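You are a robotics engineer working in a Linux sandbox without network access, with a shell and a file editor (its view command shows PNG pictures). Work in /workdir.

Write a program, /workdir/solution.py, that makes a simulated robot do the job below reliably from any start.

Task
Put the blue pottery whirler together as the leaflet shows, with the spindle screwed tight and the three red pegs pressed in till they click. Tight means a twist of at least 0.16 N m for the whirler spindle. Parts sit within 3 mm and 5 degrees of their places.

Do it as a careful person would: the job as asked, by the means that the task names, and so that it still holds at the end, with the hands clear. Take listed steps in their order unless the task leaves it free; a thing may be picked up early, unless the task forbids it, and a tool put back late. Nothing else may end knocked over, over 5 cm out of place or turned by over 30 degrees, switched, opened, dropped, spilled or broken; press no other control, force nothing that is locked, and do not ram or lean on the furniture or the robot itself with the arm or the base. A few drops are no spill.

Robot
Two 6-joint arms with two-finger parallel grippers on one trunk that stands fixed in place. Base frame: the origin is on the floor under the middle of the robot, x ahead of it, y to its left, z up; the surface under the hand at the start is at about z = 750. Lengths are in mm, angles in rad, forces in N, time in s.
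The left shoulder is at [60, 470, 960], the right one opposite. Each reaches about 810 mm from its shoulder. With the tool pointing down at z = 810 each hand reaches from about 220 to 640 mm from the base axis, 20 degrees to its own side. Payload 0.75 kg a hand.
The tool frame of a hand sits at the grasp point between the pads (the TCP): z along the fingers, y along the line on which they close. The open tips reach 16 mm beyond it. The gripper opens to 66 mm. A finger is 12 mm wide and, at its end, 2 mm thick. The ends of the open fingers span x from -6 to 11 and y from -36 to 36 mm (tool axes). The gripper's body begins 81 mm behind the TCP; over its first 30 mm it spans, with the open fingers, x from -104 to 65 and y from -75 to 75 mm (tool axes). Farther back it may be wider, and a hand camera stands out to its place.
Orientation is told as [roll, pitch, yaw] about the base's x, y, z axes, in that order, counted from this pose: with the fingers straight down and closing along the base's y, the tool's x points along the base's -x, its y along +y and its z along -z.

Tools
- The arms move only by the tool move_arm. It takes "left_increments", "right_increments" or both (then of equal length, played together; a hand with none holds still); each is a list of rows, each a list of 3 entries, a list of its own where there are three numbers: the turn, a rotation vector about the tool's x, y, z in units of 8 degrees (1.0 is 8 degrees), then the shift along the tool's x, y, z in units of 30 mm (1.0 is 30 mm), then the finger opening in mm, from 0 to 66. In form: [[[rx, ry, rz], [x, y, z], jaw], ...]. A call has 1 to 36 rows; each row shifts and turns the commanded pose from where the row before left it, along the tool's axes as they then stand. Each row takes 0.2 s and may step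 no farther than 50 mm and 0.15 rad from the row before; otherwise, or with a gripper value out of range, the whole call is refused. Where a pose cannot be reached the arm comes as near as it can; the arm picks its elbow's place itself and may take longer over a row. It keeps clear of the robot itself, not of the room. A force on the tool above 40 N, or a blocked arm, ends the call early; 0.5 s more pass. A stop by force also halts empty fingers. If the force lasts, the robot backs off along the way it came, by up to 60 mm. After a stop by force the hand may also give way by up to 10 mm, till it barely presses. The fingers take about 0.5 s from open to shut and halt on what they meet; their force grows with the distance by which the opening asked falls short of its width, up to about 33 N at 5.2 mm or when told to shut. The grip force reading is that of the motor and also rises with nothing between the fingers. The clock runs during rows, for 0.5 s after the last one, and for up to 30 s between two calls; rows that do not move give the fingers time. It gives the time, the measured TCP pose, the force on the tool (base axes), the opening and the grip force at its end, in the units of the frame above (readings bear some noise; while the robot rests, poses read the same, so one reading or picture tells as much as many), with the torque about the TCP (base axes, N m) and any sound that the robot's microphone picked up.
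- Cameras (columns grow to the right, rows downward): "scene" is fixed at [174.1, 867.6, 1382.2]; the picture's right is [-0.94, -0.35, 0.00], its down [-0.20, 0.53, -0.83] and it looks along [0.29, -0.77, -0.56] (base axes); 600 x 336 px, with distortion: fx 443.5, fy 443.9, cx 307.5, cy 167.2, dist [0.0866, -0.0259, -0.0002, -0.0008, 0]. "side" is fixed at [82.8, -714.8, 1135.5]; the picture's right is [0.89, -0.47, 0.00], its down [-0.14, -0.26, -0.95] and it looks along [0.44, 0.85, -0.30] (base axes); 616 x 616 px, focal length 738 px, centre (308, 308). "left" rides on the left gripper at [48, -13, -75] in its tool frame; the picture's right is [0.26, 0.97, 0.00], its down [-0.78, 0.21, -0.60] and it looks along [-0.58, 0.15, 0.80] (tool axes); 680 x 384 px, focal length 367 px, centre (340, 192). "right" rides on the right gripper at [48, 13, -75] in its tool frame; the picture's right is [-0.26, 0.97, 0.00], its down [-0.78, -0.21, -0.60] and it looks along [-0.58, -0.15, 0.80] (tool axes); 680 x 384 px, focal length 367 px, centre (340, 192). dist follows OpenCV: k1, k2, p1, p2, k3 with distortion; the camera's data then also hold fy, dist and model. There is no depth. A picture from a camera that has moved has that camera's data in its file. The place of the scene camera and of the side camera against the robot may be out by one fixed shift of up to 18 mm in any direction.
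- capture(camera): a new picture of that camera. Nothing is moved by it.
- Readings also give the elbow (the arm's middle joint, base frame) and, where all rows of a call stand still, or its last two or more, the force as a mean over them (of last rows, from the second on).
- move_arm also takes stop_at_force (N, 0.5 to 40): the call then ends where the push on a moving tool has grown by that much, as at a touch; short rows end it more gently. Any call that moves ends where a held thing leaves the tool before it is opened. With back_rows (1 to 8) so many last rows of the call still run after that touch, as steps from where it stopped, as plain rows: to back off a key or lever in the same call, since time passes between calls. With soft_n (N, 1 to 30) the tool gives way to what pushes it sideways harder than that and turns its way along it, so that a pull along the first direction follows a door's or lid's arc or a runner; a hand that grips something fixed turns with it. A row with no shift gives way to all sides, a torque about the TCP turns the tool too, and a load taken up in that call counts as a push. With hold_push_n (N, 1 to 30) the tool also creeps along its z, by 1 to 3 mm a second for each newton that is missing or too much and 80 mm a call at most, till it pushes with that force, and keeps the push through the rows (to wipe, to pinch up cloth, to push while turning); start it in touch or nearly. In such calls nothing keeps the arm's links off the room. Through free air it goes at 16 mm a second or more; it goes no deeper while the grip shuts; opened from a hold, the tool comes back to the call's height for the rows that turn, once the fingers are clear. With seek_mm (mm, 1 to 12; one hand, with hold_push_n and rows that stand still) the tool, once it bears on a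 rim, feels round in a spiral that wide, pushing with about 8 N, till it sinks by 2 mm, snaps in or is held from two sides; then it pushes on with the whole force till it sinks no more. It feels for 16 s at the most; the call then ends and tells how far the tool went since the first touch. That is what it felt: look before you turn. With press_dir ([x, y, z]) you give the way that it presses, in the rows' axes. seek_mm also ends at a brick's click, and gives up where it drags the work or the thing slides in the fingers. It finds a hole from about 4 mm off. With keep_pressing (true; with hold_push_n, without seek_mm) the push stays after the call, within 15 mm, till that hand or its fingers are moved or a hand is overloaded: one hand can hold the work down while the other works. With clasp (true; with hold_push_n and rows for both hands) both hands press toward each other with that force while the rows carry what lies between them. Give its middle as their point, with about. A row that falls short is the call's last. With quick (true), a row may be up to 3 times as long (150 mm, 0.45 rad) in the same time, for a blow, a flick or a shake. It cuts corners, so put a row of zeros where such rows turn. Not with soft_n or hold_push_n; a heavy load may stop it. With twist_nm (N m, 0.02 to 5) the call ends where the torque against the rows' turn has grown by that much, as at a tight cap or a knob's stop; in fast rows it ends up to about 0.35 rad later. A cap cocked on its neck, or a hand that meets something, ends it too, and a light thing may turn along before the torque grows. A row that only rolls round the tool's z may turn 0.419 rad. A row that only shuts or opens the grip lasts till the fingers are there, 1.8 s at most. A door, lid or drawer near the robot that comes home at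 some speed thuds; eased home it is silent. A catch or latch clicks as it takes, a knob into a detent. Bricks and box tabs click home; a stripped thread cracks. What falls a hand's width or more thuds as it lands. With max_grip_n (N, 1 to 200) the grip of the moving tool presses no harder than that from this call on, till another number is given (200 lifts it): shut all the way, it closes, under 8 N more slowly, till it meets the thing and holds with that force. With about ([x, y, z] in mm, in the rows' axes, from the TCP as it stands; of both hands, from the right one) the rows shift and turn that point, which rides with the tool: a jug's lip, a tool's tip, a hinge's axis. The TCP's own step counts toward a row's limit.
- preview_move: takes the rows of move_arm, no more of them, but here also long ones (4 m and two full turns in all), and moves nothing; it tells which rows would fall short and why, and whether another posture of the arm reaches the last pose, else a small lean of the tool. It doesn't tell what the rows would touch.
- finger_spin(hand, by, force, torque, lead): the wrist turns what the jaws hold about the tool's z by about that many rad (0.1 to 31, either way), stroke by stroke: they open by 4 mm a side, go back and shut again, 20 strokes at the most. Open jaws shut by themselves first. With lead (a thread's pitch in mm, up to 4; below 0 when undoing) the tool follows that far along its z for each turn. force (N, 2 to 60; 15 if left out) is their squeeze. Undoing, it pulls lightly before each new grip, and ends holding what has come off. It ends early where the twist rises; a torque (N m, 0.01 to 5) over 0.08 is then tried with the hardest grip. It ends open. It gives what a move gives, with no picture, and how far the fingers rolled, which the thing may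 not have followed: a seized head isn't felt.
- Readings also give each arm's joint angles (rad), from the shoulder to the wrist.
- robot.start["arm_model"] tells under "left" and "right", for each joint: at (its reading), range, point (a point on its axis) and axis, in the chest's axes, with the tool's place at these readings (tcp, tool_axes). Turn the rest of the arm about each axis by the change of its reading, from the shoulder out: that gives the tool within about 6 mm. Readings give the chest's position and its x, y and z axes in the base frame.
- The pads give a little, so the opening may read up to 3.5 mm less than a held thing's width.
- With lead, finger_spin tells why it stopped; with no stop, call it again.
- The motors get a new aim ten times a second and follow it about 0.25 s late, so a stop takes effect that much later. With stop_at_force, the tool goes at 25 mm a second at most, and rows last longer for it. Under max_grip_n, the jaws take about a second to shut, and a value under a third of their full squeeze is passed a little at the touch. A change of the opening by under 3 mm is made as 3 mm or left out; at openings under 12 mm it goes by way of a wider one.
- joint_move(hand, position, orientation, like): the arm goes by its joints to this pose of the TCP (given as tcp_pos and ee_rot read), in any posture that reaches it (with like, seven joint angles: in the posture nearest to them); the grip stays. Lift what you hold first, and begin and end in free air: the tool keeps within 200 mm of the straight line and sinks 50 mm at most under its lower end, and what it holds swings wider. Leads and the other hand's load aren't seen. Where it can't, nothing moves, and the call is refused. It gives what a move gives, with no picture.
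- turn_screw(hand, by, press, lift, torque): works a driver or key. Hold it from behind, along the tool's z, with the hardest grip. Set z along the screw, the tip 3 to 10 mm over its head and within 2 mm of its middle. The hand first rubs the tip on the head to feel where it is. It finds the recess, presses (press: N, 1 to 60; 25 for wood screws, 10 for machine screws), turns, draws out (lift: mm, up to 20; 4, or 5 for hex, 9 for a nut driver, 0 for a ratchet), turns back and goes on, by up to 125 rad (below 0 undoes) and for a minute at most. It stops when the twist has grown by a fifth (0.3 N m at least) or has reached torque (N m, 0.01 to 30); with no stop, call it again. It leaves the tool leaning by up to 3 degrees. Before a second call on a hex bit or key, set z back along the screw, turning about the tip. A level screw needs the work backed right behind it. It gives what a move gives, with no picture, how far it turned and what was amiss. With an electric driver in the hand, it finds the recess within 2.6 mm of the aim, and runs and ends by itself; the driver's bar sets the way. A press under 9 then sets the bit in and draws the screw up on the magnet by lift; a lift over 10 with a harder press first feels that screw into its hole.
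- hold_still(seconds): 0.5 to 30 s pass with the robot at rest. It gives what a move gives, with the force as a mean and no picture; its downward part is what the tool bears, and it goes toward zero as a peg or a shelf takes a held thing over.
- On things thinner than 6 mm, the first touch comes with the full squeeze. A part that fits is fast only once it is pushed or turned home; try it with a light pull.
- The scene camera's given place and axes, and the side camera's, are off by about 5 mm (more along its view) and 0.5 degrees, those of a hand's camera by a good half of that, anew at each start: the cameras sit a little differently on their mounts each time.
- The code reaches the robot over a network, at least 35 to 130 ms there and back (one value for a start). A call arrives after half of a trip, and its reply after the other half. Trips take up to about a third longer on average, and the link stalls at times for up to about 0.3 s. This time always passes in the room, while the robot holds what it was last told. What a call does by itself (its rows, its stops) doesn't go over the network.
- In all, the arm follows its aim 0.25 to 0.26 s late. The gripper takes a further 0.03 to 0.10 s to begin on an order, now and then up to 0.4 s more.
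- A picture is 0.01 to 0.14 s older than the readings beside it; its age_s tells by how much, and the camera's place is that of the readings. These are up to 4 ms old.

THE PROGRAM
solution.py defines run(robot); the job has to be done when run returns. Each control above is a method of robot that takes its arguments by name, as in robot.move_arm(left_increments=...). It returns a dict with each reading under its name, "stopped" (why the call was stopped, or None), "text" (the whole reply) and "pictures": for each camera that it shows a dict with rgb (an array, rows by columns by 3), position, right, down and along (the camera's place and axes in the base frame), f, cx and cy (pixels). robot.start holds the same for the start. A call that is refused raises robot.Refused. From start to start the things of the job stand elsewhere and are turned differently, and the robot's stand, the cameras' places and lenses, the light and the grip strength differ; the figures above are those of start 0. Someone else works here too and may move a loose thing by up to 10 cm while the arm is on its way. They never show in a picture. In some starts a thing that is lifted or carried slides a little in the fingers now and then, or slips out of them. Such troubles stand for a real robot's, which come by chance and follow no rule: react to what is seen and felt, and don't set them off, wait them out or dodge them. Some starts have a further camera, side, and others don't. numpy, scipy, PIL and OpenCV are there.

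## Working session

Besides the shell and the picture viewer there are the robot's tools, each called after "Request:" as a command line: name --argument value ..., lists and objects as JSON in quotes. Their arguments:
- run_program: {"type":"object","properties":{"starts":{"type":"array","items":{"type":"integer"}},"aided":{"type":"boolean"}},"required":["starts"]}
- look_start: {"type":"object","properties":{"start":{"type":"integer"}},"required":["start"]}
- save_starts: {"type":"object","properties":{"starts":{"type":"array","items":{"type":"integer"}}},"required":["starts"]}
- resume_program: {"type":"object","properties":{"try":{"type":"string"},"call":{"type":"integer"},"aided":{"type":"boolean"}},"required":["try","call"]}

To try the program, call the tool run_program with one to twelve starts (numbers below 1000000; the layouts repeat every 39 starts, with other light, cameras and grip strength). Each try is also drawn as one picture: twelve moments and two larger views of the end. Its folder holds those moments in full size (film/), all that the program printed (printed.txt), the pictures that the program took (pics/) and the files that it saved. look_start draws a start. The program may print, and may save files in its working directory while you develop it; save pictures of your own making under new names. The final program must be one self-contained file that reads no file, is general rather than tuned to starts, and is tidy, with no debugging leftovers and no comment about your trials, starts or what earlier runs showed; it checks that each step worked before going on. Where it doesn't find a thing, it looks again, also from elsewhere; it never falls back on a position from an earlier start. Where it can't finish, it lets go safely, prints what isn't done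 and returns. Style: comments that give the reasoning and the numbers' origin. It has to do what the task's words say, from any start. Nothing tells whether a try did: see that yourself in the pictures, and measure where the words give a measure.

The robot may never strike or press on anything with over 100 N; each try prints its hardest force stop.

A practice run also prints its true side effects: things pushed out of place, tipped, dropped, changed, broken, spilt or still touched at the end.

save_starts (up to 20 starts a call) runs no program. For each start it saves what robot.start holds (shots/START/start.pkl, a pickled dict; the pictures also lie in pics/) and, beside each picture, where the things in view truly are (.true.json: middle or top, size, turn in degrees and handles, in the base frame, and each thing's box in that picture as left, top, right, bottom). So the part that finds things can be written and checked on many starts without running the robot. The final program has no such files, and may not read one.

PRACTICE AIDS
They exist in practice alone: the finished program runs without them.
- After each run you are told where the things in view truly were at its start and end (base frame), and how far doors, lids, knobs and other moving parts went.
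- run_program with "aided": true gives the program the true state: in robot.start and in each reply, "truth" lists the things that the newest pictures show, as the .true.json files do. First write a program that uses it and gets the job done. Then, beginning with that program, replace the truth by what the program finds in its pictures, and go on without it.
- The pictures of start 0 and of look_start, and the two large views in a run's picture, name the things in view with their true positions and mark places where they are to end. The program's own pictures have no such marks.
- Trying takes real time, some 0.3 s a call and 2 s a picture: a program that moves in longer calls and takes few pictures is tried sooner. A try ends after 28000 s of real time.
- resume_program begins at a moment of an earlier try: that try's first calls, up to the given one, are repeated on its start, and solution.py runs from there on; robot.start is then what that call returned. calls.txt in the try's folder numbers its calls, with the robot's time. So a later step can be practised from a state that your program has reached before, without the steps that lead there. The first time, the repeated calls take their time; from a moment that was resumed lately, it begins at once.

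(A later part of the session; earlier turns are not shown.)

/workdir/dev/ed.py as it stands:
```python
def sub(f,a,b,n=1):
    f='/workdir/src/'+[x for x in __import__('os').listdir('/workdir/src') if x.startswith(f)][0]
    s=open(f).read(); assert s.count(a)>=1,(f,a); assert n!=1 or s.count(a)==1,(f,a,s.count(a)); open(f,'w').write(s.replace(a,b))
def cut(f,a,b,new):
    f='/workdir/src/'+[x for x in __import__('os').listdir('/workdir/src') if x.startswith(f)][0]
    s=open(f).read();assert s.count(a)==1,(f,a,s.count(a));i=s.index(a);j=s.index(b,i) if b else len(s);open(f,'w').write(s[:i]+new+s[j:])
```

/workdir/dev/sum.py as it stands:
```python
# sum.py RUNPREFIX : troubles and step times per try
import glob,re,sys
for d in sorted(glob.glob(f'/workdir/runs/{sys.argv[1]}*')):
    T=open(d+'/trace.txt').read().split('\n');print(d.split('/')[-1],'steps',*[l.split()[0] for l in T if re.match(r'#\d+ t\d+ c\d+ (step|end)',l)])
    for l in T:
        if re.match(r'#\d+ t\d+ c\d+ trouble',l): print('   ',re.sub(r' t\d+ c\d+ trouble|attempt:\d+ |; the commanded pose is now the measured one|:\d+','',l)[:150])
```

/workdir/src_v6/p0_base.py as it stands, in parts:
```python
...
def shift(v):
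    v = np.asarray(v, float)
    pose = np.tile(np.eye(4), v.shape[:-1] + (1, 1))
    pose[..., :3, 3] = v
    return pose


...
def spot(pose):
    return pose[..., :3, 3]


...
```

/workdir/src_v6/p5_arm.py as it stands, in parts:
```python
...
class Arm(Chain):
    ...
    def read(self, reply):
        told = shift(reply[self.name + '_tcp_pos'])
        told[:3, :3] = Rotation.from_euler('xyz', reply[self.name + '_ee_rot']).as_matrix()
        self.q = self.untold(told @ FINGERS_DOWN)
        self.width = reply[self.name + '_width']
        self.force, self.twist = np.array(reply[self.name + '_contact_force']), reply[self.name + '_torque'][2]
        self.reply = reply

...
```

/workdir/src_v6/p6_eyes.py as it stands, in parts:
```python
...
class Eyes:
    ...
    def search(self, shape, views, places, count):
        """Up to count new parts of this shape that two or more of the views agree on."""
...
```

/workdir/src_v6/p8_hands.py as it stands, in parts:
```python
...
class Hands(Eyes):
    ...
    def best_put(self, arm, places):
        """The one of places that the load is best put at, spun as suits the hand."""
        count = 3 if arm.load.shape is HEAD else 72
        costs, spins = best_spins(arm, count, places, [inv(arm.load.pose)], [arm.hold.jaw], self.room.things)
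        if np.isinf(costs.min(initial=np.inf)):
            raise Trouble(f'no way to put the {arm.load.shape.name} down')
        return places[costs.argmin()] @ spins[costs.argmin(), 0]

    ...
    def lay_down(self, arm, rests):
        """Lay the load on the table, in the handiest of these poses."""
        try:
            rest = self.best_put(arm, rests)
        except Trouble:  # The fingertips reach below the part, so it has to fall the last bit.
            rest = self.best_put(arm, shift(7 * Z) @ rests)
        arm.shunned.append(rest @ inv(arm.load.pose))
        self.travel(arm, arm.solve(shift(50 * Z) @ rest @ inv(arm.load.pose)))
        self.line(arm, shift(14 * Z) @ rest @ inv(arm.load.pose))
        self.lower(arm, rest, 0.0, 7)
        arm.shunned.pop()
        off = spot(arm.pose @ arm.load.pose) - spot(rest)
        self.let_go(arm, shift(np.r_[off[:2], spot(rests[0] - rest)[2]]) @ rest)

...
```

View /workdir/runs/041_start32/film.png

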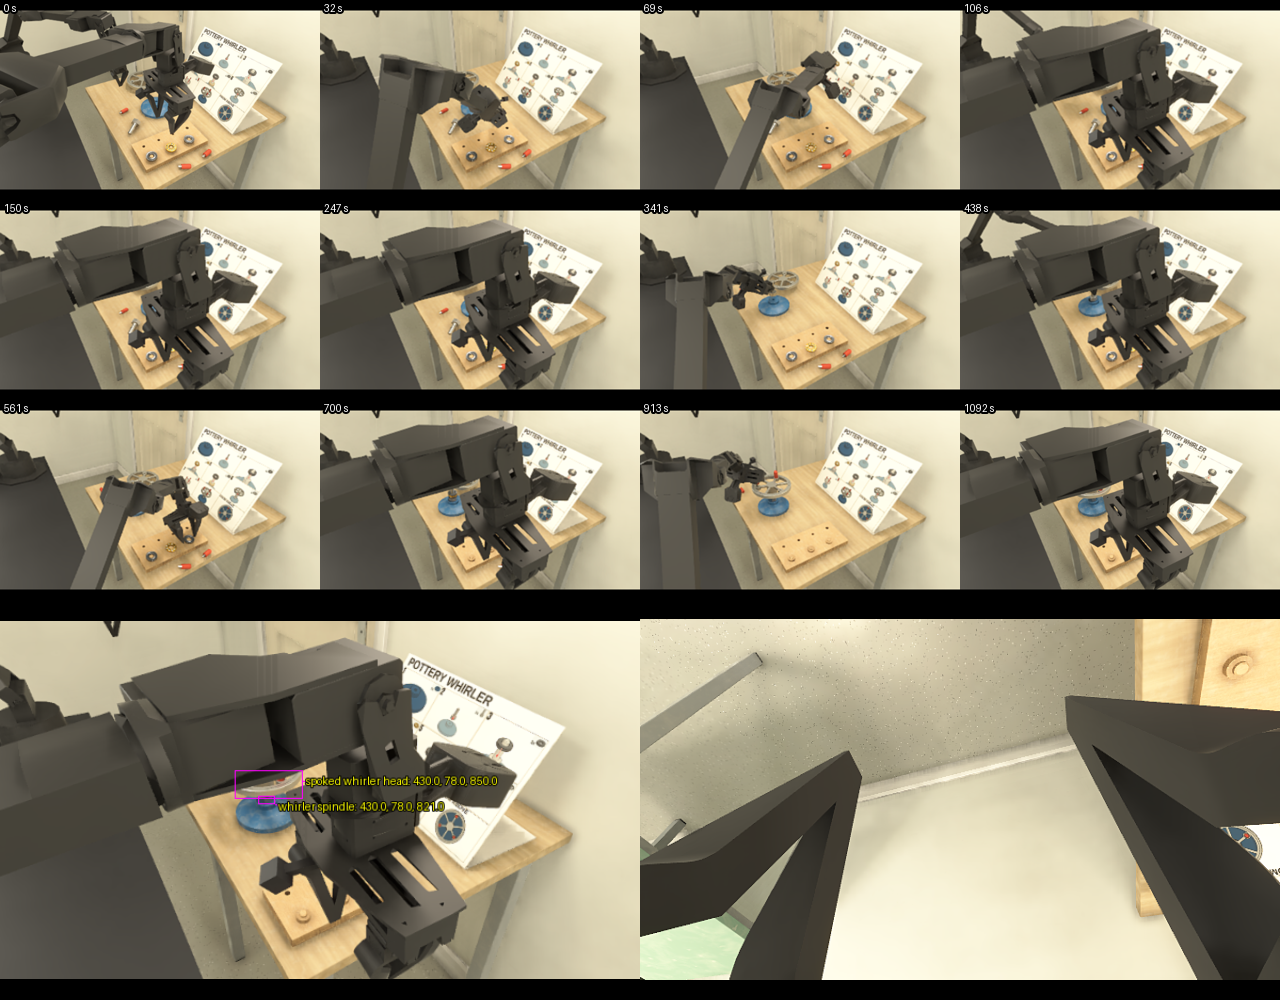

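```bash
cd /workdir; python3 dev/sum.py 041; grep -E 'in boss|heard' runs/041_start32/trace.txt | cut -c1-160;  sed -n '/ things /,/ stroke /p' runs/041_start35/trace.txt | grep -v -E 'search|fallen|near|lower' | cut -c1-210 | head -120
```

```text
041_start32 steps #57 #194 #224 #253 #282 #353 #393 #423 #505 #510
    #316 stopped in row 5 (left hand): the held thing left the tool slip_on insert look_at_whirler go_to_best travel go
    #434 stopped in row 4 (left hand): the held thing left the tool press_in insert look_at_whirler go_to_best travel go
    #445 the peg is not where it was press_in fetch take grasp
041_start33 steps #46 #150 #178 #207 #240 #292 #327 #361 #390 #394
041_start34 steps #45 #170 #209 #244 #273 #313 #345 #379 #411 #415
041_start35 steps #45 #318 #352 #387 #423 #519 #550 #579 #611 #615
    #59 no way to put the spindle down mount_spindle stand_spindle insert best_put
    #71 the spindle is not where it was mount_spindle stand_spindle fetch take grasp
    #79 the spindle is not where it was mount_spindle stand_spindle fetch take grasp
    #107 stopped in row 3 (right hand): the held thing left the tool mount_spindle stand_spindle insert look_at_whirler go_to_best travel go
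    #188 the spindle does not go into its place mount_spindle stand_spindle insert
#387 t867 c177 TEXT ['heard: snap'] ['heard']
#393 t876 c178 in boss [-0.62  0.21  0.25] [peg [466.76 116.38 879.78] z[-0.02 -0.03  1.  ] m0.88 v0.81 t0.93]
#417 t920 c184 TEXT ['heard: snap'] ['heard']
#423 t930 c185 in boss [ 0.72 -0.42 -1.1 ] [peg [374.77  91.59 877.88] z[-0.01 -0.02  1.  ] m0.78 v1.00 t0.90]
#499 t1071 c203 TEXT ['heard: snap'] ['heard']
#505 t1080 c203 in boss [ 0.22 -0.24  0.39] [peg [442.04  23.62 879.22] z[-0.01  0.02  1.  ] m0.83 v1.00 t0.87]
#45 t142 c86 things <foot [453.35 117.7  750.  ] z[0. 0. 1.]> <leaflet [665.82 165.48 755.74] z[ 0.52 -0.02  0.86]> <head [423.56 316.54 750.  ] z[0. 0. 1.]> <peg [333.5  140.08 758.  ] z[ 0.44 -0.9   0.  ]> <p
#45 t142 c86 step <<run_path>.Job object at 0x7f6fe8faa510>
#45 t142 c89 plan <spindle [ 609.66 -118.54  771.  ] z[-0.26 -0.94  0.21]> 3.26 right H(w16 jaw32 h24 tilt-42 c0.4) P[0. 0. 0.]z[0. 0. 1.] None
#48 t182 c90 before <spindle [ 609.66 -118.54  771.  ] z[-0.26 -0.94  0.21]> [spindle [ 609.48 -118.97  769.75] z[-0.23 -0.95  0.19] m0.82 v1.00 t0.94]
#54 t189 c90 at [-0.68  0.56  0.16] [-0.9 -0.9  0.3]
#55 t190 c90 gripped 15.20 [-0.76  0.78  0.39] [-7.8 -2.8  1.5]
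#56 t192 c90 lifted 15.20 [ 1.1  0.4 -6.8] [-1.01 21.37  4.16 -9.63  4.43  6.5 ]
#59 t201 c90 whirler <foot [453.35 117.7  750.  ] z[0. 0. 1.]> [foot [453.48 117.36 750.43] z[-0. -0.  1.] m0.86 v0.73 t0.98]
#59 t201 c91 load <spindle [-14.02   0.    29.49] z[ 0.67  0.   -0.74]> P[-8.5  -0.78 40.21]z[ 0.46  0.01 -0.89] [spindle [478.57  32.79 857.45] z[-0.16  0.11  0.98] m0.64 v0.76 t0.97]
#59 t201 c91 trouble no way to put the spindle down attempt:2305 mount_spindle:2187 stand_spindle:2087 insert:1900 best_put:1695
#67 t218 c92 released [-0.33  0.48  0.33]
#69 t220 c100 plan <spindle [410.47 -90.52 765.3 ] z[ 0.5  -0.86 -0.14]> 10.37 right H(w35 jaw61 h-20 tilt120 c2.8) P[0. 0. 0.]z[0. 0. 1.] P[318.39   0.95 763.3 ]z[ 0.    0.99 -0.14]
#71 t236 c101 before <spindle [410.47 -90.52 765.3 ] z[ 0.5  -0.86 -0.14]> [spindle [416.43 -98.11 764.82] z[ 0.49 -0.86 -0.13] m0.29 v1.00 t0.85]
#71 t236 c101 trouble the spindle is not where it was attempt:2305 mount_spindle:2187 stand_spindle:2086 fetch:1884 take:1650 grasp:1625
#77 t244 c112 plan <spindle [411.72 -85.04 770.38] z[ 0.48 -0.88  0.02]> 10.02 right H(w35 jaw61 h-20 tilt-120 c2.8) P[0. 0. 0.]z[0. 0. 1.] P[318.39   0.95 763.3 ]z[ 0.    0.99 -0.14]
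#79 t263 c113 before <spindle [411.72 -85.04 770.38] z[ 0.48 -0.88  0.02]> [spindle [405.6  -86.46 769.86] z[ 0.57 -0.82  0.03] m0.27 v0.80 t0.96]
#79 t263 c113 trouble the spindle is not where it was attempt:2305 mount_spindle:2187 stand_spindle:2086 fetch:1884 take:1650 grasp:1625
#91 t294 c162 plan <spindle [412.64 -94.73 779.74] z[ 0.5  -0.85 -0.15]> 2.68 right H(w16 jaw32 h4 tilt-55 c0.0) P[0. 0. 0.]z[0. 0. 1.] None
#93 t329 c162 before <spindle [412.64 -94.73 779.74] z[ 0.5  -0.85 -0.15]> [spindle [412.49 -94.57 779.45] z[ 0.5  -0.86 -0.13] m0.78 v1.00 t0.97]
#104 t340 c162 at [-0.03  0.63  0.07] [-5.4 -4.5 -0.1]
#105 t342 c162 gripped 15.20 [-0.18  0.43 -0.36] [-4.1 -2.4  0.6]
#106 t343 c162 lifted 15.20 [ 0.  -0.1 -7.4] [-2.22 23.88  5.4  -5.88 -1.83 -0.94]
#107 t345 c163 TEXT ['stopped in row 3 (right hand): the held thing left the tool; the commanded pose is now the measured one'] []
#107 t345 c163 trouble stopped in row 3 (right hand): the held thing left the tool; the commanded pose is now the measured one attempt:2305 mount_spindle:2187 stand_spindle:2087 insert:1897 look_at_whirler:1835
#122 t380 c210 plan <spindle [ 413.47 -113.13  780.09] z[ 0.43 -0.89 -0.14]> 3.78 right H(w35 jaw47 h-20 tilt66 c1.0) P[0. 0. 0.]z[0. 0. 1.] None
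#125 t419 c210 before <spindle [ 413.47 -113.13  780.09] z[ 0.43 -0.89 -0.14]> [spindle [ 412.61 -112.64  778.92] z[ 0.42 -0.9  -0.14] m0.69 v1.00 t0.97]
#132 t427 c210 at [ 0.08 -0.08 -0.08] [ 3.   2.4 -0.6]
#133 t429 c210 gripped 33.90 [0.23 0.08 0.05] [0.2 0.6 1.7]
#134 t430 c210 lifted 33.90 [ 0.8 -0.4 -7.7] [-1.38 18.4   8.65 -5.27  3.13  0.95]
#136 t436 c210 whirler <foot [453.48 117.36 750.43] z[0. 0. 1.]> [foot [453.03 116.69 749.82] z[-0.01 -0.01  1.  ] m0.84 v0.60 t0.78]
#136 t436 c211 load <spindle [-15.67   0.     2.81] z[-0.91  0.   -0.41]> P[-16.93   0.1    2.53]z[-0.9   0.01 -0.44] [spindle [410.15 111.68 864.21] z[ 0.55 -0.07  0.83] m0.70 v0.88 t0.97]
#138 t442 c211 hover [ 0.17 -0.44  0.02 -0.02  0.18  0.16]
#139 t442 c211 load <spindle [-16.93   0.1    2.53] z[-0.9   0.01 -0.44]> P[-17.03   0.07   2.55]z[-0.89  0.02 -0.45] [spindle [452.55 117.05 839.1 ] z[-0.01 -0.01  1.  ] m0.76 v0.88 t0.97]
#139 t442 c211 group [ 0.27 -0.56 -0.49  0.03 -0.15  0.  ] 0.65 0.46
#140 t443 c211 hover [-0.29  0.53  0.61  0.01 -0.05  0.28]
#141 t444 c211 dip [ 0.1  -1.33  0.07] [0. 0.] [-4.3 -4.2  1.7] 33.90
#142 t445 c211 dip [ 0.02 -0.73 -0.53] [0. 0.] [-3.6 -3.6  3. ] 33.90
#143 t446 c211 dip [-0.29 -0.89 -0.46] [-0.6  -0.89] [-1.7 -1.3  5. ] 33.90
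#144 t447 c211 dip [-0.2  -0.92 -0.49] [1.11 0.55] [-5.  -3.3  5.4] 33.90
#144 t447 c211 inserted 2.00 [-0.2  -0.92 -0.49]
#148 t459 c212 whirler <foot [453.03 116.69 749.82] z[0. 0. 1.]> [foot [452.53 117.32 749.78] z[-0.01 -0.    1.  ] m0.88 v0.75 t0.76]
#148 t459 c212 load <spindle [-17.03   0.07   2.55] z[-0.89  0.02 -0.45]> P[-17.03  -0.04   3.06]z[-0.89  0.02 -0.45] [spindle [380.67 155.43 893.49] z[ 0.21 -0.69  0.7 ] m0.74 v0.89 t0.95]
#150 t465 c212 hover [ 1.49 -0.49  0.05 -0.24  0.12 -0.21]
#151 t465 c213 load <spindle [-17.03  -0.04   3.06] z[-0.89  0.02 -0.45]> P[-16.97  -0.01   2.92]z[-0.89  0.02 -0.45] [spindle [450.65 117.61 838.77] z[-0.   -0.01  1.  ] m0.77 v0.89 t0.96]
#151 t465 c213 group [-0.06 -0.44 -0.76 -0.09 -0.18  0.  ] 0.69 0.46
#156 t470 c213 hover [ 0.75  0.2  -0.01 -0.15  0.19  0.04]
#157 t471 c213 dip [-0.95 -1.59 -0.12] [0. 0.] [-1.8 -4.7  2. ] 33.90
#158 t472 c213 dip [-0.68 -1.36 -0.2 ] [0. 0.] [ -5.4 -10.1   5.4] 33.90
#159 t473 c213 dip [-0.65 -1.1  -0.26] [-0.59 -0.89] [0.5 0.8 4.6] 33.90
#160 t474 c213 dip [-0.57 -1.21 -0.21] [1.11 0.55] [1.3 2.5 1. ] 33.90
#160 t474 c213 inserted 2.00 [-0.57 -1.21 -0.21]
#163 t478 c213 whirler <foot [452.53 117.32 749.78] z[0. 0. 1.]> [foot [454.23 117.09 749.75] z[ 0. -0.  1.] m0.78 v0.92 t0.74]
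#163 t478 c213 load <spindle [-16.97  -0.01   2.92] z[-0.89  0.02 -0.45]> P[-17.05  -0.06   3.01]z[-0.9   0.02 -0.44] [spindle [339.19 159.91 867.6 ] z[ 0.29 -0.02  0.96] m0.78 v0.89 t0.92]
#165 t487 c214 hover [-1.66  0.1  -0.47 -0.11  0.29 -0.1 ]
#166 t487 c214 load <spindle [-17.05  -0.06   3.01] z[-0.9   0.02 -0.44]> P[-15.97  -0.12   4.01]z[-0.91  0.02 -0.42] [spindle [454.84 117.11 839.18] z[-0.01  0.02  1.  ] m0.69 v0.90 t0.95]
#166 t487 c214 group [-0.99 -0.58 -0.24  0.19 -0.21 -0.  ] 0.67 0.44
#169 t490 c214 hover [ 0.64  0.36 -0.08  0.11  0.19 -0.11]
#170 t492 c214 dip [ 0.07 -0.18  3.05] [0. 0.] [-0.9 -1.   1.4] 33.90
#171 t493 c214 dip [ 0.19 -0.75  1.4 ] [0. 0.] [-2.  -1.8  1.9] 33.90
#172 t494 c214 dip [ 0.93 -0.06 -0.15] [0. 0.] [-0.4  0.1  0.6] 33.90
#173 t495 c214 dip [ 0.51 -0.21 -0.56] [0. 0.] [-9.2 -9.1  3.9] 33.90
#174 t497 c214 dip [-0.3  -0.92 -0.49] [-0.6  -0.89] [ 4.6  5.8 -2.8] 33.90
#175 t499 c214 dip [ 1.    0.26 -0.71] [1.11 0.55] [-8.9 -8.3  5.7] 33.90
#175 t499 c214 inserted 2.00 [ 1.    0.26 -0.71]
#179 t512 c215 whirler <foot [454.23 117.09 749.75] z[0. 0. 1.]> [foot [452.69 117.59 749.96] z[-0.01 -0.    1.  ] m0.89 v0.62 t0.68]
#179 t512 c215 load <spindle [-15.97  -0.12   4.01] z[-0.91  0.02 -0.42]> P[-15.84  -0.1    4.19]z[-0.91  0.02 -0.41] [spindle [433.67 107.08 854.58] z[ 0.15 -0.74  0.66] m0.69 v0.91 t0.97]
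#181 t518 c215 hover [-0.06  0.24  0.36  0.06 -0.33 -0.08]
#182 t518 c215 load <spindle [-15.84  -0.1    4.19] z[-0.91  0.02 -0.41]> P[-16.08  -0.15   4.7 ]z[-0.91  0.01 -0.42] [spindle [453.35 117.45 837.74] z[ 0.   -0.01  1.  ] m0.79 v0.91 t0.94]
#182 t518 c215 group [-0.19 -0.87 -0.99 -0.1  -0.16  0.  ] 0.71 0.45
#183 t519 c215 hover [-0.5  -0.09  0.36 -0.07 -0.3  -0.02]
#184 t520 c215 dip [ 0.18 -0.28 -0.19] [0. 0.] [-5.4 -9.2  3.8] 33.90
#185 t521 c215 dip [ 0.34  0.1  -0.23] [0. 0.] [-5.6 -8.5  4.6] 33.90
#186 t522 c215 dip [ 0.27  0.36 -0.71] [-0.59 -0.89] [ 0.1 -1.   4.6] 33.90
#187 t523 c215 dip [ 0.46  0.54 -0.68] [1.11 0.55] [-4.2 -4.5  5.1] 33.90
#187 t523 c215 inserted 2.00 [ 0.46  0.54 -0.68]
#188 t525 c215 trouble the spindle does not go into its place attempt:2305 mount_spindle:2187 stand_spindle:2087 insert:1924
#197 t544 c216 released [ 0.2 -0.1 -0.3]
#199 t546 c219 plan <spindle [486.6    0.96 765.3 ] z[-0.86 -0.5  -0.14]> 2.68 right H(w16 jaw32 h4 tilt-66 c0.0) P[0. 0. 0.]z[0. 0. 1.] None
#201 t555 c219 before <spindle [486.6    0.96 765.3 ] z[-0.86 -0.5  -0.14]> [spindle [484.43   1.83 762.73] z[-0.85 -0.5  -0.14] m0.75 v1.00 t0.97]
#208 t562 c219 at [-0.02  0.53  0.65] [-0.8 -1.6  0.3]
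#209 t564 c219 gripped 15.20 [0.13 0.69 0.5 ] [-3.6 -4.1  0.2]
#210 t565 c219 lifted 15.20 [ 2.1  3.5 -6.1] [-1.95 23.14 10.    4.8   3.13 -2.75]
#212 t573 c219 whirler <foot [452.69 117.59 749.96] z[0. 0. 1.]> [foot [453.04 117.52 750.48] z[-0. -0.  1.] m0.90 v0.72 t0.96]
#212 t573 c220 load <spindle [-1.7  -0.   12.94] z[ 0.91  0.   -0.41]> P[-2.33 -0.02 13.73]z[ 0.92 -0.01 -0.38] [spindle [399.45  23.07 822.4 ] z[ 0.36 -0.04  0.93] m0.82 v0.49 t0.48]
#214 t578 c220 hover [-0.03 -1.05 -0.18 -0.35  0.07 -0.02]
#215 t578 c220 load <spindle [-2.33 -0.02 13.73] z[ 0.92 -0.01 -0.38]> P[-2.33 -0.02 13.73]z[ 0.92 -0.01 -0.38] [spindle [452.62 117.98 840.14] z[-0.   -0.01  1.  ] m0.89 v0.49 t0.61]
#215 t578 c220 group [-0.26  0.15  0.01 -0.01 -0.01 -0.  ] 0.64 0.03
#216 t579 c220 hover [ 0.06  0.21 -0.2  -0.07  0.15 -0.18]
#217 t580 c220 dip [-0.5  -1.03 -1.41] [0. 0.] [2.2 1.1 0.7] 15.20
#218 t582 c220 dip [ 0.57 -0.39 -1.45] [0. 0.] [-3.8 -4.7  6. ] 15.20
#219 t584 c220 dip [-0.82 -0.23 -1.34] [-0.59 -0.89] [ 8.8 15.8 -7.5] 15.20
#220 t586 c220 dip [ 1.14 -0.31 -1.63] [1.11 0.55] [-4.3 -5.3  6.8] 15.20
#220 t586 c220 inserted 2.00 [ 1.14 -0.31 -1.63]
#221 t588 c220 released [-0.61 -1.18 -5.32]
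#226 t602 c220 whirler <foot [453.04 117.52 750.48] z[0. 0. 1.]> [foot [453.16 117.85 750.03] z[ 0. -0.  1.] m0.95 v0.54 t0.98]
#226 t602 c220 spindle [spindle [451.28 118.65 829.01] z[-0.02  0.    1.  ] m0.77 v1.00 t0.45]
#237 t625 c220 stroke 14.80 0.12 [-0.4 -0.1  0.1] True
```

```bash
cd /workdir && cat > /tmp/e.py <<'E'
exec(open('dev/ed.py').read())
sub('p8',"""            rest = self.best_put(arm, rests)
        except Trouble:  # The fingertips reach below the part, so it has to fall the last bit.
            rest = self.best_put(arm, shift(7 * Z) @ rests)
""","""            rest, fall = self.best_put(arm, rests), 0
        except Trouble:  # The fingertips reach below the part, so it has to fall the last bit.
            rest, fall = self.best_put(arm, shift(7 * Z) @ rests), 7
""")
sub('p8',"shift(np.r_[off[:2], spot(rests[0] - rest)[2]]) @ rest","shift(np.r_[off[:2], -fall]) @ rest")
E
python3 /tmp/e.py; python3 - <<'E'
import glob,re
for f in sorted(glob.glob('/workdir/runs/0[2-4]*/trace.txt')):
    T=open(f).read().split('\n')
    for i,l in enumerate(T):
        if ' before <peg' in l:
            p=[x for x in T[:i] if ' plan ' in x]
            if p and 'H(w42' in p[-1] and 'peg' in p[-1]:
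                print(f.split('/')[3],[x.split(' ',3)[3][:40] for x in T[i+1:i+6] if re.search(' (gripped|lifted|trouble|at) ',x)])
E
```

```text
020_start0 ['at [-0.51 -0.07 -0.53] [1.2 0.  1.7]', 'gripped 41.20 [ 0.98 -0.22 -0.18] [3.6 0', 'lifted 41.20 [ 1.2  0.4 -5.1] [-2.33  5.']
032_start40 ['at [-0.57 -0.41 -1.18] [-4.7 -5.2  2. ]', 'gripped 41.10 [-0.04 -0.35 -1.19] [-2.  ', 'lifted 41.10 [ 8.8  8.1 -4.9] [ -1.38  2']
033_start10 ['at [-0.68  0.25  0.04] [11.  -9.3  0.7]', 'gripped 40.90 [-1.03 -0.08 -1.15] [ 3.7 ', 'lifted 40.90 [ 1.6 -1.4 -5.5] [-1.7   6.']
034_start10 ['at [0.97 0.11 0.7 ] [-14.9  12.7   2.6]', 'gripped 40.90 [-0.13  0.34  0.81] [-13.8', 'lifted 40.90 [ 1.  -1.4 -5.1] [-0.04  3.']
034_start4 ['at [-0.09 -0.01 -0.62] [ 3.1  3.  -0.2]', 'gripped 40.90 [ 0.33 -0.65 -0.61] [1.5 1', 'lifted 40.90 [ 0.7  1.  -5. ] [ 1.12 13.']
034_start6 ['at [-0.15  1.08 -0.69] [-10.3  -5.1   3.', 'gripped 41.00 [-0.21  0.79 -0.49] [-9.5 ', 'lifted 41.00 [-0.7  0.4 -5. ] [ -4.49  1']
036_start15 ['at [-0.9   0.25 -0.55] [3.2 1.9 0.7]', 'gripped 40.80 [-0.2   0.2  -0.22] [-0.3 ', 'lifted 40.80 [-0.2 -0.2 -4. ] [ 8.76 21.']
036_start15 ['at [ 0.1  -0.53  0.59] [10.4 -5.4  1.3]', 'gripped 41.10 [ 0.35 -0.85  0.91] [ 5.1 ', 'lifted 41.10 [ 0.1  0.4 -4.3] [-0.18 23.']
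036_start9 ['at [-0.27 -0.15 -0.46] [ 5.   1.9 -0.6]', 'gripped 40.90 [-0.49 -0.09  0.25] [8.  2', 'lifted 40.90 [ 1.2  0.9 -5.2] [ 8.36 32.']
037_start18 ['at [ 0.45 -0.73  0.66] [-11.5  11.2   2.', 'gripped 40.90 [-0.11 -0.05  0.83] [-11.3', 'lifted 40.90 [-0.2  1.1 -5.1] [ 2.98 21.']
038_start22 ['at [0.46 0.41 0.67] [-2.7 -3.4 -0.7]', 'gripped 40.80 [0.24 0.14 0.34] [-1.6 -1.', 'lifted 40.80 [-0.4  0.4 -4. ] [ 0.63 18.']
038_start23 ['at [ 0.6   0.05 -0.77] [-4.6 -2.7  1. ]', 'gripped 41.00 [ 1.23  0.23 -0.76] [-9.4 ', 'lifted 41.00 [ 3.7  2.8 -5. ] [-0.73 27.']
040_start29 ['at [ 0.06  0.52 -0.05] [-12.   -8.4   2.', 'gripped 40.90 [ 0.4  -0.56 -0.19] [-6.3 ', 'lifted 40.90 [ 0.8  0.4 -4.8] [-1.36 26.']
040_start30 ['at [-0.06  0.77 -0.59] [-3.1  3.6  2.4]', 'gripped 0.00 [-0.41  1.04 -0.5 ] [-1.5  ', 'trouble the peg is not between the finge']
041_start35 ['at [ 0.1  -0.3  -0.73] [-12.5   6.3   0.', 'gripped 41.00 [-0.29  0.61 -2.65] [-9.3 ', 'lifted 41.00 [-2.1  1.  -4.2] [ 1.75 28.']
```

Request:
run_program --starts '[36,37,38,7]'

```text
start 36: the program ran to its end; ended at 1086 s after 513 calls; force stops 0; side effects: none; picture: runs/042_start36/film.png
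truly, at the start (base frame, mm): bearing washer middle [334.0, -14.0, 779.0], turned 87.0 degrees; ball ring middle [408.0, -17.0, 780.0], turned 87.0 degrees; bearing washer middle [483.0, -21.0, 779.0], turned 87.0 degrees; spoked whirler head middle [475.0, 443.0, 770.0], turned 58.0 degrees; whirler spindle middle [439.0, 86.0, 763.0], turned 76.0 degrees; centring peg middle [626.0, -22.0, 758.0], turned 62.0 degrees; centring peg middle [602.0, 85.0, 758.0], turned 28.0 degrees; centring peg middle [336.0, -95.0, 758.0], turned -18.0 degrees; whirler parts board middle [425.0, 12.0, 765.0], turned -93.0 degrees; cast whirler foot middle [460.0, 215.0, 771.0], turned -90.0 degrees
truly, at the end (base frame, mm): bearing washer middle [460.0, 216.0, 826.0], turned -98.0 degrees; ball ring middle [461.0, 215.0, 819.0], turned 112.0 degrees; bearing washer middle [461.0, 215.0, 811.0], turned -24.0 degrees; spoked whirler head middle [461.0, 216.0, 850.0], turned 66.0 degrees; whirler spindle middle [461.0, 215.0, 821.0], turned -90.0 degrees; centring peg middle [506.0, 249.0, 880.0], turned 75.0 degrees; centring peg middle [467.0, 161.0, 880.0], turned 6.0 degrees; centring peg middle [410.0, 238.0, 880.0], turned 32.0 degrees; cast whirler foot middle [461.0, 215.0, 771.0], turned -90.0 degrees
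Done: spindle screwed tight
Done: first washer
Done: ball ring
Trouble: stopped in row 1 (left hand): the held thing left the tool; the commanded pose is now the measured one
Done: second washer
Done: head
Done: first peg
Trouble: no way to put the peg down
Done: second peg
Done: third peg

start 37: the program ran to its end; ended at 963 s after 459 calls; force stops 0; side effects: none; picture: runs/042_start37/film.png
truly, at the start (base frame, mm): bearing washer middle [316.0, -145.0, 779.0], turned 88.0 degrees; ball ring middle [391.0, -147.0, 780.0], turned 88.0 degrees; bearing washer middle [466.0, -149.0, 779.0], turned 88.0 degrees; spoked whirler head middle [380.0, 317.0, 770.0], turned -135.0 degrees; whirler spindle middle [598.0, 152.0, 763.0], turned 6.0 degrees; centring peg middle [593.0, -14.0, 758.0], turned -40.0 degrees; centring peg middle [404.0, -11.0, 758.0], turned -37.0 degrees; centring peg middle [559.0, 296.0, 758.0], turned 35.0 degrees; cast whirler foot middle [460.0, 115.0, 771.0], turned -90.0 degrees; whirler parts board middle [407.0, -117.0, 765.0], turned -92.0 degrees
truly, at the end (base frame, mm): bearing washer middle [458.0, 118.0, 811.0], turned 103.0 degrees; ball ring middle [458.0, 118.0, 819.0], turned -154.0 degrees; bearing washer middle [459.0, 118.0, 826.0], turned -168.0 degrees; spoked whirler head middle [458.0, 118.0, 850.0], turned -64.0 degrees; whirler spindle middle [458.0, 118.0, 821.0], turned -81.0 degrees; centring peg middle [412.0, 149.0, 880.0], turned -30.0 degrees; centring peg middle [454.0, 62.0, 880.0], turned -155.0 degrees; centring peg middle [508.0, 142.0, 880.0], turned 72.0 degrees
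truly, parts that move: door lever turns from 0 (shut) to 40 (open) degrees: -0 at the start, -0 to -0 on the way, -0 at the end
Done: spindle screwed tight
Done: first washer
Done: ball ring
Done: second washer
Done: head
Done: first peg
Trouble: the fingers are held up on their way to the peg
Done: second peg
Done: third peg

start 38: the program ran to its end; ended at 1268 s after 556 calls; force stops 0; side effects: none; picture: runs/042_start38/film.png
truly, at the start (base frame, mm): bearing washer middle [371.0, -263.0, 779.0], turned 90.0 degrees; ball ring middle [446.0, -262.0, 780.0], turned 90.0 degrees; bearing washer middle [521.0, -262.0, 779.0], turned 90.0 degrees; spoked whirler head middle [404.0, 158.0, 770.0], turned -29.0 degrees; whirler spindle middle [602.0, -193.0, 764.0], turned 174.0 degrees; centring peg middle [330.0, -24.0, 758.0], turned 27.0 degrees; centring peg middle [564.0, 65.0, 758.0], turned -57.0 degrees; centring peg middle [333.0, -130.0, 758.0], turned -56.0 degrees; cast whirler foot middle [460.0, -35.0, 771.0], turned -90.0 degrees; whirler parts board middle [460.0, -232.0, 765.0], turned -90.0 degrees; leaflet middle [751.0, 40.0, 883.0], turned -88.0 degrees
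truly, at the end (base frame, mm): bearing washer middle [334.0, 10.0, 811.0], turned -104.0 degrees; ball ring middle [334.0, 11.0, 819.0], turned -78.0 degrees; bearing washer middle [335.0, 10.0, 826.0], turned -127.0 degrees; spoked whirler head middle [335.0, 10.0, 850.0], turned -59.0 degrees; whirler spindle middle [335.0, 11.0, 821.0], turned 112.0 degrees; centring peg middle [286.0, 37.0, 880.0], turned -19.0 degrees; centring peg middle [383.0, 40.0, 880.0], turned 34.0 degrees; centring peg middle [337.0, -46.0, 880.0], turned -136.0 degrees; whirler parts board middle [455.0, -234.0, 765.0], turned -90.0 degrees
Trouble: the spindle is not where it was
Trouble: the spindle cannot be gripped as it seems to lie
Trouble: the spindle is not where it was
Trouble: stopped in row 15 (right hand): the held thing left the tool; the commanded pose is now the measured one
Done: spindle screwed tight
Done: first washer
Done: ball ring
Done: second washer
Trouble: the peg is not where it was
Done: head
Done: first peg
Done: second peg
Done: third peg

start 7: the program ran to its end; ended at 963 s after 442 calls; force stops 0; side effects: none; picture: runs/042_start7/film.png
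truly, at the start (base frame, mm): bearing washer middle [337.0, -121.0, 779.0], turned 82.0 degrees; ball ring middle [411.0, -131.0, 780.0], turned 82.0 degrees; bearing washer middle [486.0, -141.0, 779.0], turned 82.0 degrees; spoked whirler head middle [460.0, 312.0, 770.0], turned -83.0 degrees; whirler spindle middle [369.0, 10.0, 763.0], turned -86.0 degrees; centring peg middle [333.0, 69.0, 758.0], turned 86.0 degrees; centring peg middle [574.0, 95.0, 758.0], turned 145.0 degrees; centring peg middle [560.0, 37.0, 758.0], turned -50.0 degrees; whirler parts board middle [430.0, -103.0, 765.0], turned -98.0 degrees; cast whirler foot middle [460.0, 115.0, 771.0], turned -90.0 degrees
truly, at the end (base frame, mm): bearing washer middle [459.0, 115.0, 826.0], turned 99.0 degrees; ball ring middle [459.0, 115.0, 819.0], turned 9.0 degrees; bearing washer middle [459.0, 115.0, 811.0], turned -179.0 degrees; spoked whirler head middle [458.0, 115.0, 850.0], turned -70.0 degrees; whirler spindle middle [459.0, 115.0, 821.0], turned 79.0 degrees; centring peg middle [416.0, 151.0, 880.0], turned -143.0 degrees; centring peg middle [510.0, 134.0, 880.0], turned 58.0 degrees; centring peg middle [448.0, 61.0, 880.0], turned -122.0 degrees
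Done: spindle screwed tight
Done: first washer
Done: ball ring
Done: second washer
Done: head
Done: first peg
Done: second peg
Done: third peg
```

View /workdir/runs/042_start38/film.png

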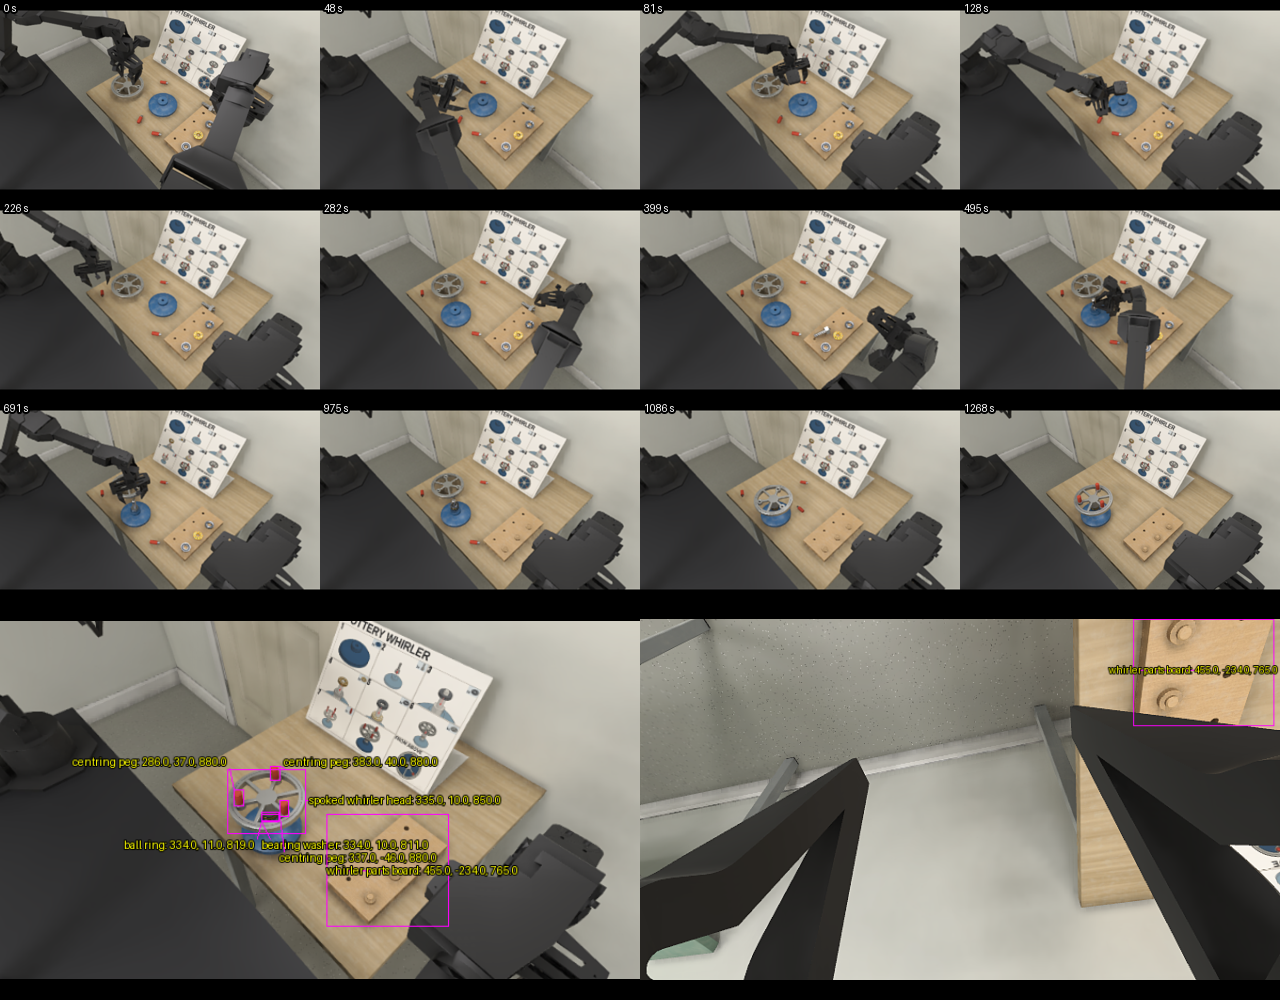

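```bash
cd /workdir; python3 dev/sum.py 042; sed -n '/ things /,/ stroke /p' runs/042_start38/trace.txt | grep -v -E 'near|lower|pull|dip' | cut -c1-230 | head -120
```

```text
042_start36 steps #45 #172 #214 #250 #297 #374 #412 #477 #509 #513
    #261 stopped in row 1 (left hand): the held thing left the tool slip_on insert look_at_whirler go_to_best travel go
    #426 no way to put the peg down press_in insert best_put
042_start37 steps #48 #180 #214 #247 #279 #336 #370 #423 #455 #459
    #380 the fingers are held up on their way to the peg press_in fetch take grasp
042_start38 steps #47 #291 #326 #356 #387 #456 #491 #525 #552 #556
    #106 the spindle is not where it was mount_spindle stand_spindle fetch take grasp
    #115 the spindle cannot be gripped as it seems to lie mount_spindle stand_spindle fetch plan
    #124 the spindle is not where it was mount_spindle stand_spindle fetch take grasp
    #147 stopped in row 15 (right hand): the held thing left the tool mount_spindle stand_spindle insert look_at_whirler go_to_best travel go
    #389 the peg is not where it was ready_pegs relay take grasp
042_start7 steps #47 #155 #191 #220 #252 #322 #362 #403 #438 #442
#47 t165 c83 things <foot [467.79 -38.6  750.  ] z[0. 0. 1.]> <leaflet [663.45  31.76 754.82] z[0.51 0.02 0.86]> <head [411.64 154.69 750.  ] z[0. 0. 1.]> <peg [ 340.12 -133.38  758.  ] z[-0.56  0.83  0.  ]> <peg [336.87 -27.1  75
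#47 t165 c83 step <<run_path>.Job object at 0x7f752eed2510>
#47 t165 c102 plan <peg [336.87 -27.1  758.  ] z[-0.89 -0.45  0.  ]> 4.57 left H(w16 jaw30 h5 tilt90 c0.0) P[0. 0. 0.]z[0. 0. 1.] P[300.11 215.28 758.  ]z[0.5  0.87 0.  ]
#49 t198 c102 before <peg [336.87 -27.1  758.  ] z[-0.89 -0.45  0.  ]> [peg [337.35 -27.02 757.93] z[-0.89 -0.45  0.01] m0.81 v1.00 t0.91]
#54 t204 c102 at [ 0.22 -0.38  0.2 ] [ 4.2 -6.9  0.4]
#55 t205 c102 gripped 14.40 [ 0.52 -0.46  0.98] [ 3.4 -6.6 -0.7]
#56 t207 c102 lifted 14.40 [-0.1  0.2 -4.3] [-0.97 21.28 15.01 -0.66 -4.09 -1.57]
#63 t223 c102 released [-0.52  0.48 -1.54]
#65 t226 c112 plan <peg [301.81 214.22 758.  ] z[0.5  0.87 0.  ]> 1.86 left H(w16 jaw30 h5 tilt-42 c0.0) P[0. 0. 0.]z[0. 0. 1.] None
#65 t226 c113 drag [339.79   9.4  750.  ] 0.86 H(w48 jaw64 h37 tilt20 c0.0)
#67 t241 c113 before <foot [467.79 -38.6  750.  ] z[0. 0. 1.]> [foot [467.2  -38.11 750.14] z[-0. -0.  1.] m0.85 v0.73 t0.98]
#71 t246 c113 at [ 0.13 -0.63  0.05] [-0.1  0.2  0.8]
#72 t247 c113 gripped 47.70 [-0.14  0.09  0.59] [ 7.3 -9.7  2.7]
#80 t264 c113 released [-0.22  0.28 -0.04]
#84 t268 c114 whirler <foot [339.1    9.64 750.  ] z[0. 0. 1.]> [foot [341.92   6.71 749.98] z[-0.  0.  1.] m0.89 v0.79 t0.97]
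#84 t268 c119 plan <spindle [ 610.03 -198.81  763.3 ] z[ 0.13  0.98 -0.14]> 12.35 right H(w35 jaw54 h-20 tilt-134 c1.9) P[0. 0. 0.]z[0. 0. 1.] P[ 406.75 -214.35  781.08]z[-0.86  0.5  -0.14]
#87 t282 c120 before <spindle [ 610.03 -198.81  763.3 ] z[ 0.13  0.98 -0.14]> [spindle [ 610.06 -196.93  762.27] z[ 0.12  0.99 -0.11] m0.63 v0.87 t0.97]
#94 t290 c120 at [-1.6   0.1  -2.21] [10.9  2.5  3.8]
#95 t291 c120 gripped 30.30 [-0.66 -0.58 -2.79] [5.5 2.1 3.9]
#96 t293 c120 lifted 30.00 [ 2.3 -0.1 -5.3] [-0.22 22.12  7.4  -7.26 -0.87  1.41]
#102 t304 c120 released [-1.7   0.91 -0.12]
#104 t307 c125 plan <spindle [ 407.77 -215.12  781.08] z[-0.86  0.5  -0.14]> 2.33 right H(w16 jaw32 h4 tilt50 c0.0) P[0. 0. 0.]z[0. 0. 1.] None
#106 t319 c126 before <spindle [ 407.77 -215.12  781.08] z[-0.86  0.5  -0.14]> [spindle [ 413.92 -212.33  779.19] z[-0.94  0.33 -0.11] m0.38 v1.00 t0.97]
#106 t319 c126 trouble the spindle is not where it was attempt:2305 mount_spindle:2187 stand_spindle:2086 fetch:1884 take:1650 grasp:1625
#115 t336 c129 search 0.65 [spindle [ 411.76 -210.63  769.08] z[-0.94  0.33  0.13] m0.49 v1.00 t0.92] 2 False [spindle [ 411.55 -211.07  768.94] z[-0.91  0.38  0.13] m0.49 v1.00 t0.85]
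#115 t336 c129 search 0.56 [spindle [ 408.27 -209.95  773.18] z[ 0.98 -0.14  0.15] m0.42 v1.00 t0.87] 2 True [spindle [ 408.96 -209.93  773.12] z[ 0.98 -0.12  0.12] m0.46 v1.00 t0.77]
#115 t336 c137 plan <spindle [ 411.76 -210.63  769.08] z[-0.94  0.33  0.13]> inf left H(w16 jaw32 h4 tilt66 c0.0) P[0. 0. 0.]z[0. 0. 1.] None
#115 t336 c137 trouble the spindle cannot be gripped as it seems to lie attempt:2305 mount_spindle:2187 stand_spindle:2086 fetch:1883 plan:1583
#121 t354 c141 search 0.68 [spindle [ 416.92 -216.86  772.16] z[-0.89  0.42  0.18] m0.46 v1.00 t0.86] 2 True [spindle [ 416.67 -217.6   772.16] z[-0.88  0.45  0.15] m0.58 v1.00 t0.82]
#121 t354 c141 search 0.57 [spindle [ 428.24 -219.96  772.42] z[-0.89  0.42  0.2 ] m0.27 v0.97 t0.87] 2 True [spindle [ 428.19 -220.05  772.38] z[-0.88  0.42  0.2 ] m0.29 v0.95 t0.75]
#121 t354 c142 search 0.56 [spindle [ 415.41 -218.09  773.21] z[ 0.9  -0.31  0.3 ] m0.34 v0.97 t0.91] 2 False [spindle [ 415.32 -219.68  772.49] z[ 0.89 -0.34  0.32] m0.40 v0.94 t0.92]
#121 t354 c142 search 0.40 [spindle [ 428.51 -216.18  764.83] z[ 0.9  -0.41 -0.1 ] m0.34 v1.00 t0.58] 2 True [spindle [ 426.36 -217.11  764.93] z[ 0.89 -0.45 -0.09] m0.30 v1.00 t0.26]
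#121 t354 c147 plan <spindle [ 416.92 -216.86  772.5 ] z[-0.89  0.4   0.21]> 2.61 right H(w16 jaw32 h24 tilt-60 c0.4) P[0. 0. 0.]z[0. 0. 1.] None
#124 t371 c148 before <spindle [ 416.92 -216.86  772.5 ] z[-0.89  0.4   0.21]> [spindle [ 415.95 -215.11  771.72] z[-0.88  0.42  0.23] m0.47 v1.00 t0.97]
#124 t371 c148 trouble the spindle is not where it was attempt:2305 mount_spindle:2187 stand_spindle:2086 fetch:1884 take:1650 grasp:1625
#131 t384 c150 search 0.67 [spindle [ 412.71 -214.9   770.08] z[-0.89  0.41  0.22] m0.42 v1.00 t0.83] 2 True [spindle [ 412.78 -214.04  770.12] z[-0.88  0.42  0.22] m0.40 v1.00 t0.63]
#131 t384 c151 search 0.52 [spindle [ 406.91 -212.82  773.87] z[ 0.93 -0.19  0.31] m0.34 v1.00 t0.86] 2 False [spindle [ 406.8  -213.84  773.74] z[ 0.94 -0.22  0.27] m0.31 v1.00 t0.97]
#131 t384 c151 search 0.57 [spindle [ 407.78 -211.37  771.39] z[ 0.97 -0.15  0.2 ] m0.35 v1.00 t0.72] 2 True [spindle [ 407.84 -209.26  771.55] z[ 0.95 -0.22  0.21] m0.38 v1.00 t0.35]
#131 t384 c152 search 0.51 [spindle [ 404.54 -213.16  772.01] z[-0.88  0.46  0.15] m0.42 v1.00 t0.71] 2 True [spindle [ 404.18 -212.58  771.81] z[-0.88  0.47  0.11] m0.44 v1.00 t0.85]
#136 t403 c155 search 0.67 [spindle [ 411.72 -214.77  769.46] z[-0.88  0.41  0.26] m0.45 v1.00 t0.84] 3 True [spindle [ 411.23 -214.95  769.  ] z[-0.92  0.37  0.09] m0.56 v1.00 t0.95]
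#136 t403 c155 search 0.53 [spindle [ 413.86 -216.4   772.82] z[ 0.93 -0.3   0.23] m0.34 v0.99 t0.93] 3 True [spindle [ 412.01 -214.11  773.29] z[ 0.95 -0.25  0.16] m0.43 v1.00 t0.82]
#136 t403 c160 plan <spindle [ 411.72 -214.77  772.5 ] z[-0.89  0.41  0.21]> 2.62 right H(w16 jaw32 h24 tilt60 c0.4) P[0. 0. 0.]z[0. 0. 1.] None
#139 t420 c161 before <spindle [ 411.72 -214.77  772.5 ] z[-0.89  0.41  0.21]> [spindle [ 413.17 -212.38  771.24] z[-0.94  0.34  0.07] m0.65 v0.63 t0.97]
#144 t426 c161 at [ 0.29  0.58 -0.89] [-1.9 -2.7  0. ]
#145 t427 c161 gripped 15.00 [ 0.3   0.33 -1.05] [-0.8 -1.4  0. ]
#146 t429 c161 lifted 15.00 [-1.1  0.3 -6.9] [ 0.15 17.33 11.36  1.07 -3.09 -1.38]
#147 t433 c161 TEXT ['stopped in row 15 (right hand): the held thing left the tool; the commanded pose is now the measured one'] []
#147 t433 c161 trouble stopped in row 15 (right hand): the held thing left the tool; the commanded pose is now the measured one attempt:2305 mount_spindle:2187 stand_spindle:2087 insert:1897 look_at_whirler:1835 go_to_best:1100 tr
#158 t455 c164 search 0.68 [spindle [338.79 -93.03 762.65] z[-0.57  0.81 -0.11] m0.61 v0.72 t0.98] 2 True [spindle [339.23 -92.7  762.47] z[-0.56  0.82 -0.11] m0.62 v0.78 t0.96]
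#158 t455 c165 search 0.68 [spindle [338.79 -93.03 762.65] z[-0.57  0.81 -0.11] m0.61 v0.72 t0.98] 2 True [spindle [339.23 -92.7  762.47] z[-0.56  0.82 -0.11] m0.62 v0.78 t0.96]
#158 t455 c165 search 0.56 [spindle [332.39 -79.92 770.01] z[-0.46  0.86  0.23] m0.39 v0.67 t0.98] 2 True [spindle [331.65 -80.38 769.99] z[-0.49  0.84  0.24] m0.44 v0.70 t0.94]
#158 t455 c166 search 0.56 [spindle [338.51 -92.14 771.65] z[ 0.56 -0.79  0.25] m0.30 v0.69 t0.91] 2 True [spindle [339.53 -92.95 771.53] z[ 0.51 -0.79  0.34] m0.35 v0.67 t0.95]
#158 t455 c166 search 0.56 [spindle [338.51 -92.14 771.65] z[ 0.56 -0.79  0.25] m0.30 v0.69 t0.91] 2 True [spindle [339.53 -92.95 771.53] z[ 0.51 -0.79  0.34] m0.35 v0.67 t0.95]
#158 t455 c166 search 0.53 [spindle [334.58 -81.28 771.08] z[ 0.48 -0.83  0.28] m0.51 v0.52 t0.98] 2 False [spindle [333.9  -81.13 771.12] z[ 0.52 -0.82  0.24] m0.64 v0.55 t0.96]
#158 t455 c171 plan <spindle [338.79 -93.03 763.3 ] z[-0.57  0.81 -0.14]> 2.54 right H(w16 jaw32 h4 tilt66 c0.0) P[0. 0. 0.]z[0. 0. 1.] None
#160 t469 c171 before <spindle [338.79 -93.03 763.3 ] z[-0.57  0.81 -0.14]> [spindle [339.14 -93.8  761.43] z[-0.56  0.82 -0.15] m0.85 v0.72 t0.97]
#163 t473 c171 at [0.8  0.43 0.45] [0.9 2.2 3. ]
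#164 t475 c171 gripped 15.00 [0.56 0.6  0.75] [0.1 3.6 4.1]
#165 t476 c171 lifted 15.00 [ 0.2 -0.4 -6. ] [-1.47 17.01  8.54  4.04 -0.61 -3.38]
#167 t483 c172 whirler <foot [341.92   6.71 749.98] z[0. 0. 1.]> [foot [342.4    7.69 749.57] z[-0.  0.  1.] m0.91 v1.00 t0.98]
#167 t483 c172 load <spindle [ 6.51  0.   12.4 ] z[-0.91  0.   -0.41]> P[ 6.85  0.11 11.88]z[-0.91  0.   -0.41] [spindle [ 373.2  -106.32  947.45] z[0.78 0.49 0.39] m0.79 v0.75 t0.97]
#169 t489 c172 hover [ 0.41  0.53  0.16  0.18  0.17 -0.04]
#170 t489 c173 load <spindle [ 6.85  0.11 11.88] z[-0.91  0.   -0.41]> P[ 6.73  0.11 12.02]z[-0.91  0.   -0.42] [spindle [340.83   7.45 838.2 ] z[-0.  0.  1.] m0.81 v0.74 t0.86]
#170 t489 c173 group [0. 0. 0. 0. 0. 0.] 0.00 0.00
#172 t492 c173 hover [-0.65  0.26  0.48  0.13  0.26  0.26]
#177 t498 c173 inserted 2.00 [ 0.08 -0.64 -1.75]
#178 t500 c173 released [-0.1  -0.19 -0.1 ]
#183 t513 c174 whirler <foot [342.4    7.69 749.57] z[0. 0. 1.]> [foot [342.43   6.71 749.89] z[ 0. -0.  1.] m0.84 v0.60 t0.97]
#183 t513 c174 spindle [spindle [340.91   8.74 828.79] z[ 0.   -0.01  1.  ] m0.73 v1.00 t0.70]
#194 t539 c175 stroke 15.00 0.14 [-3.3  4.1  0.7] True
```

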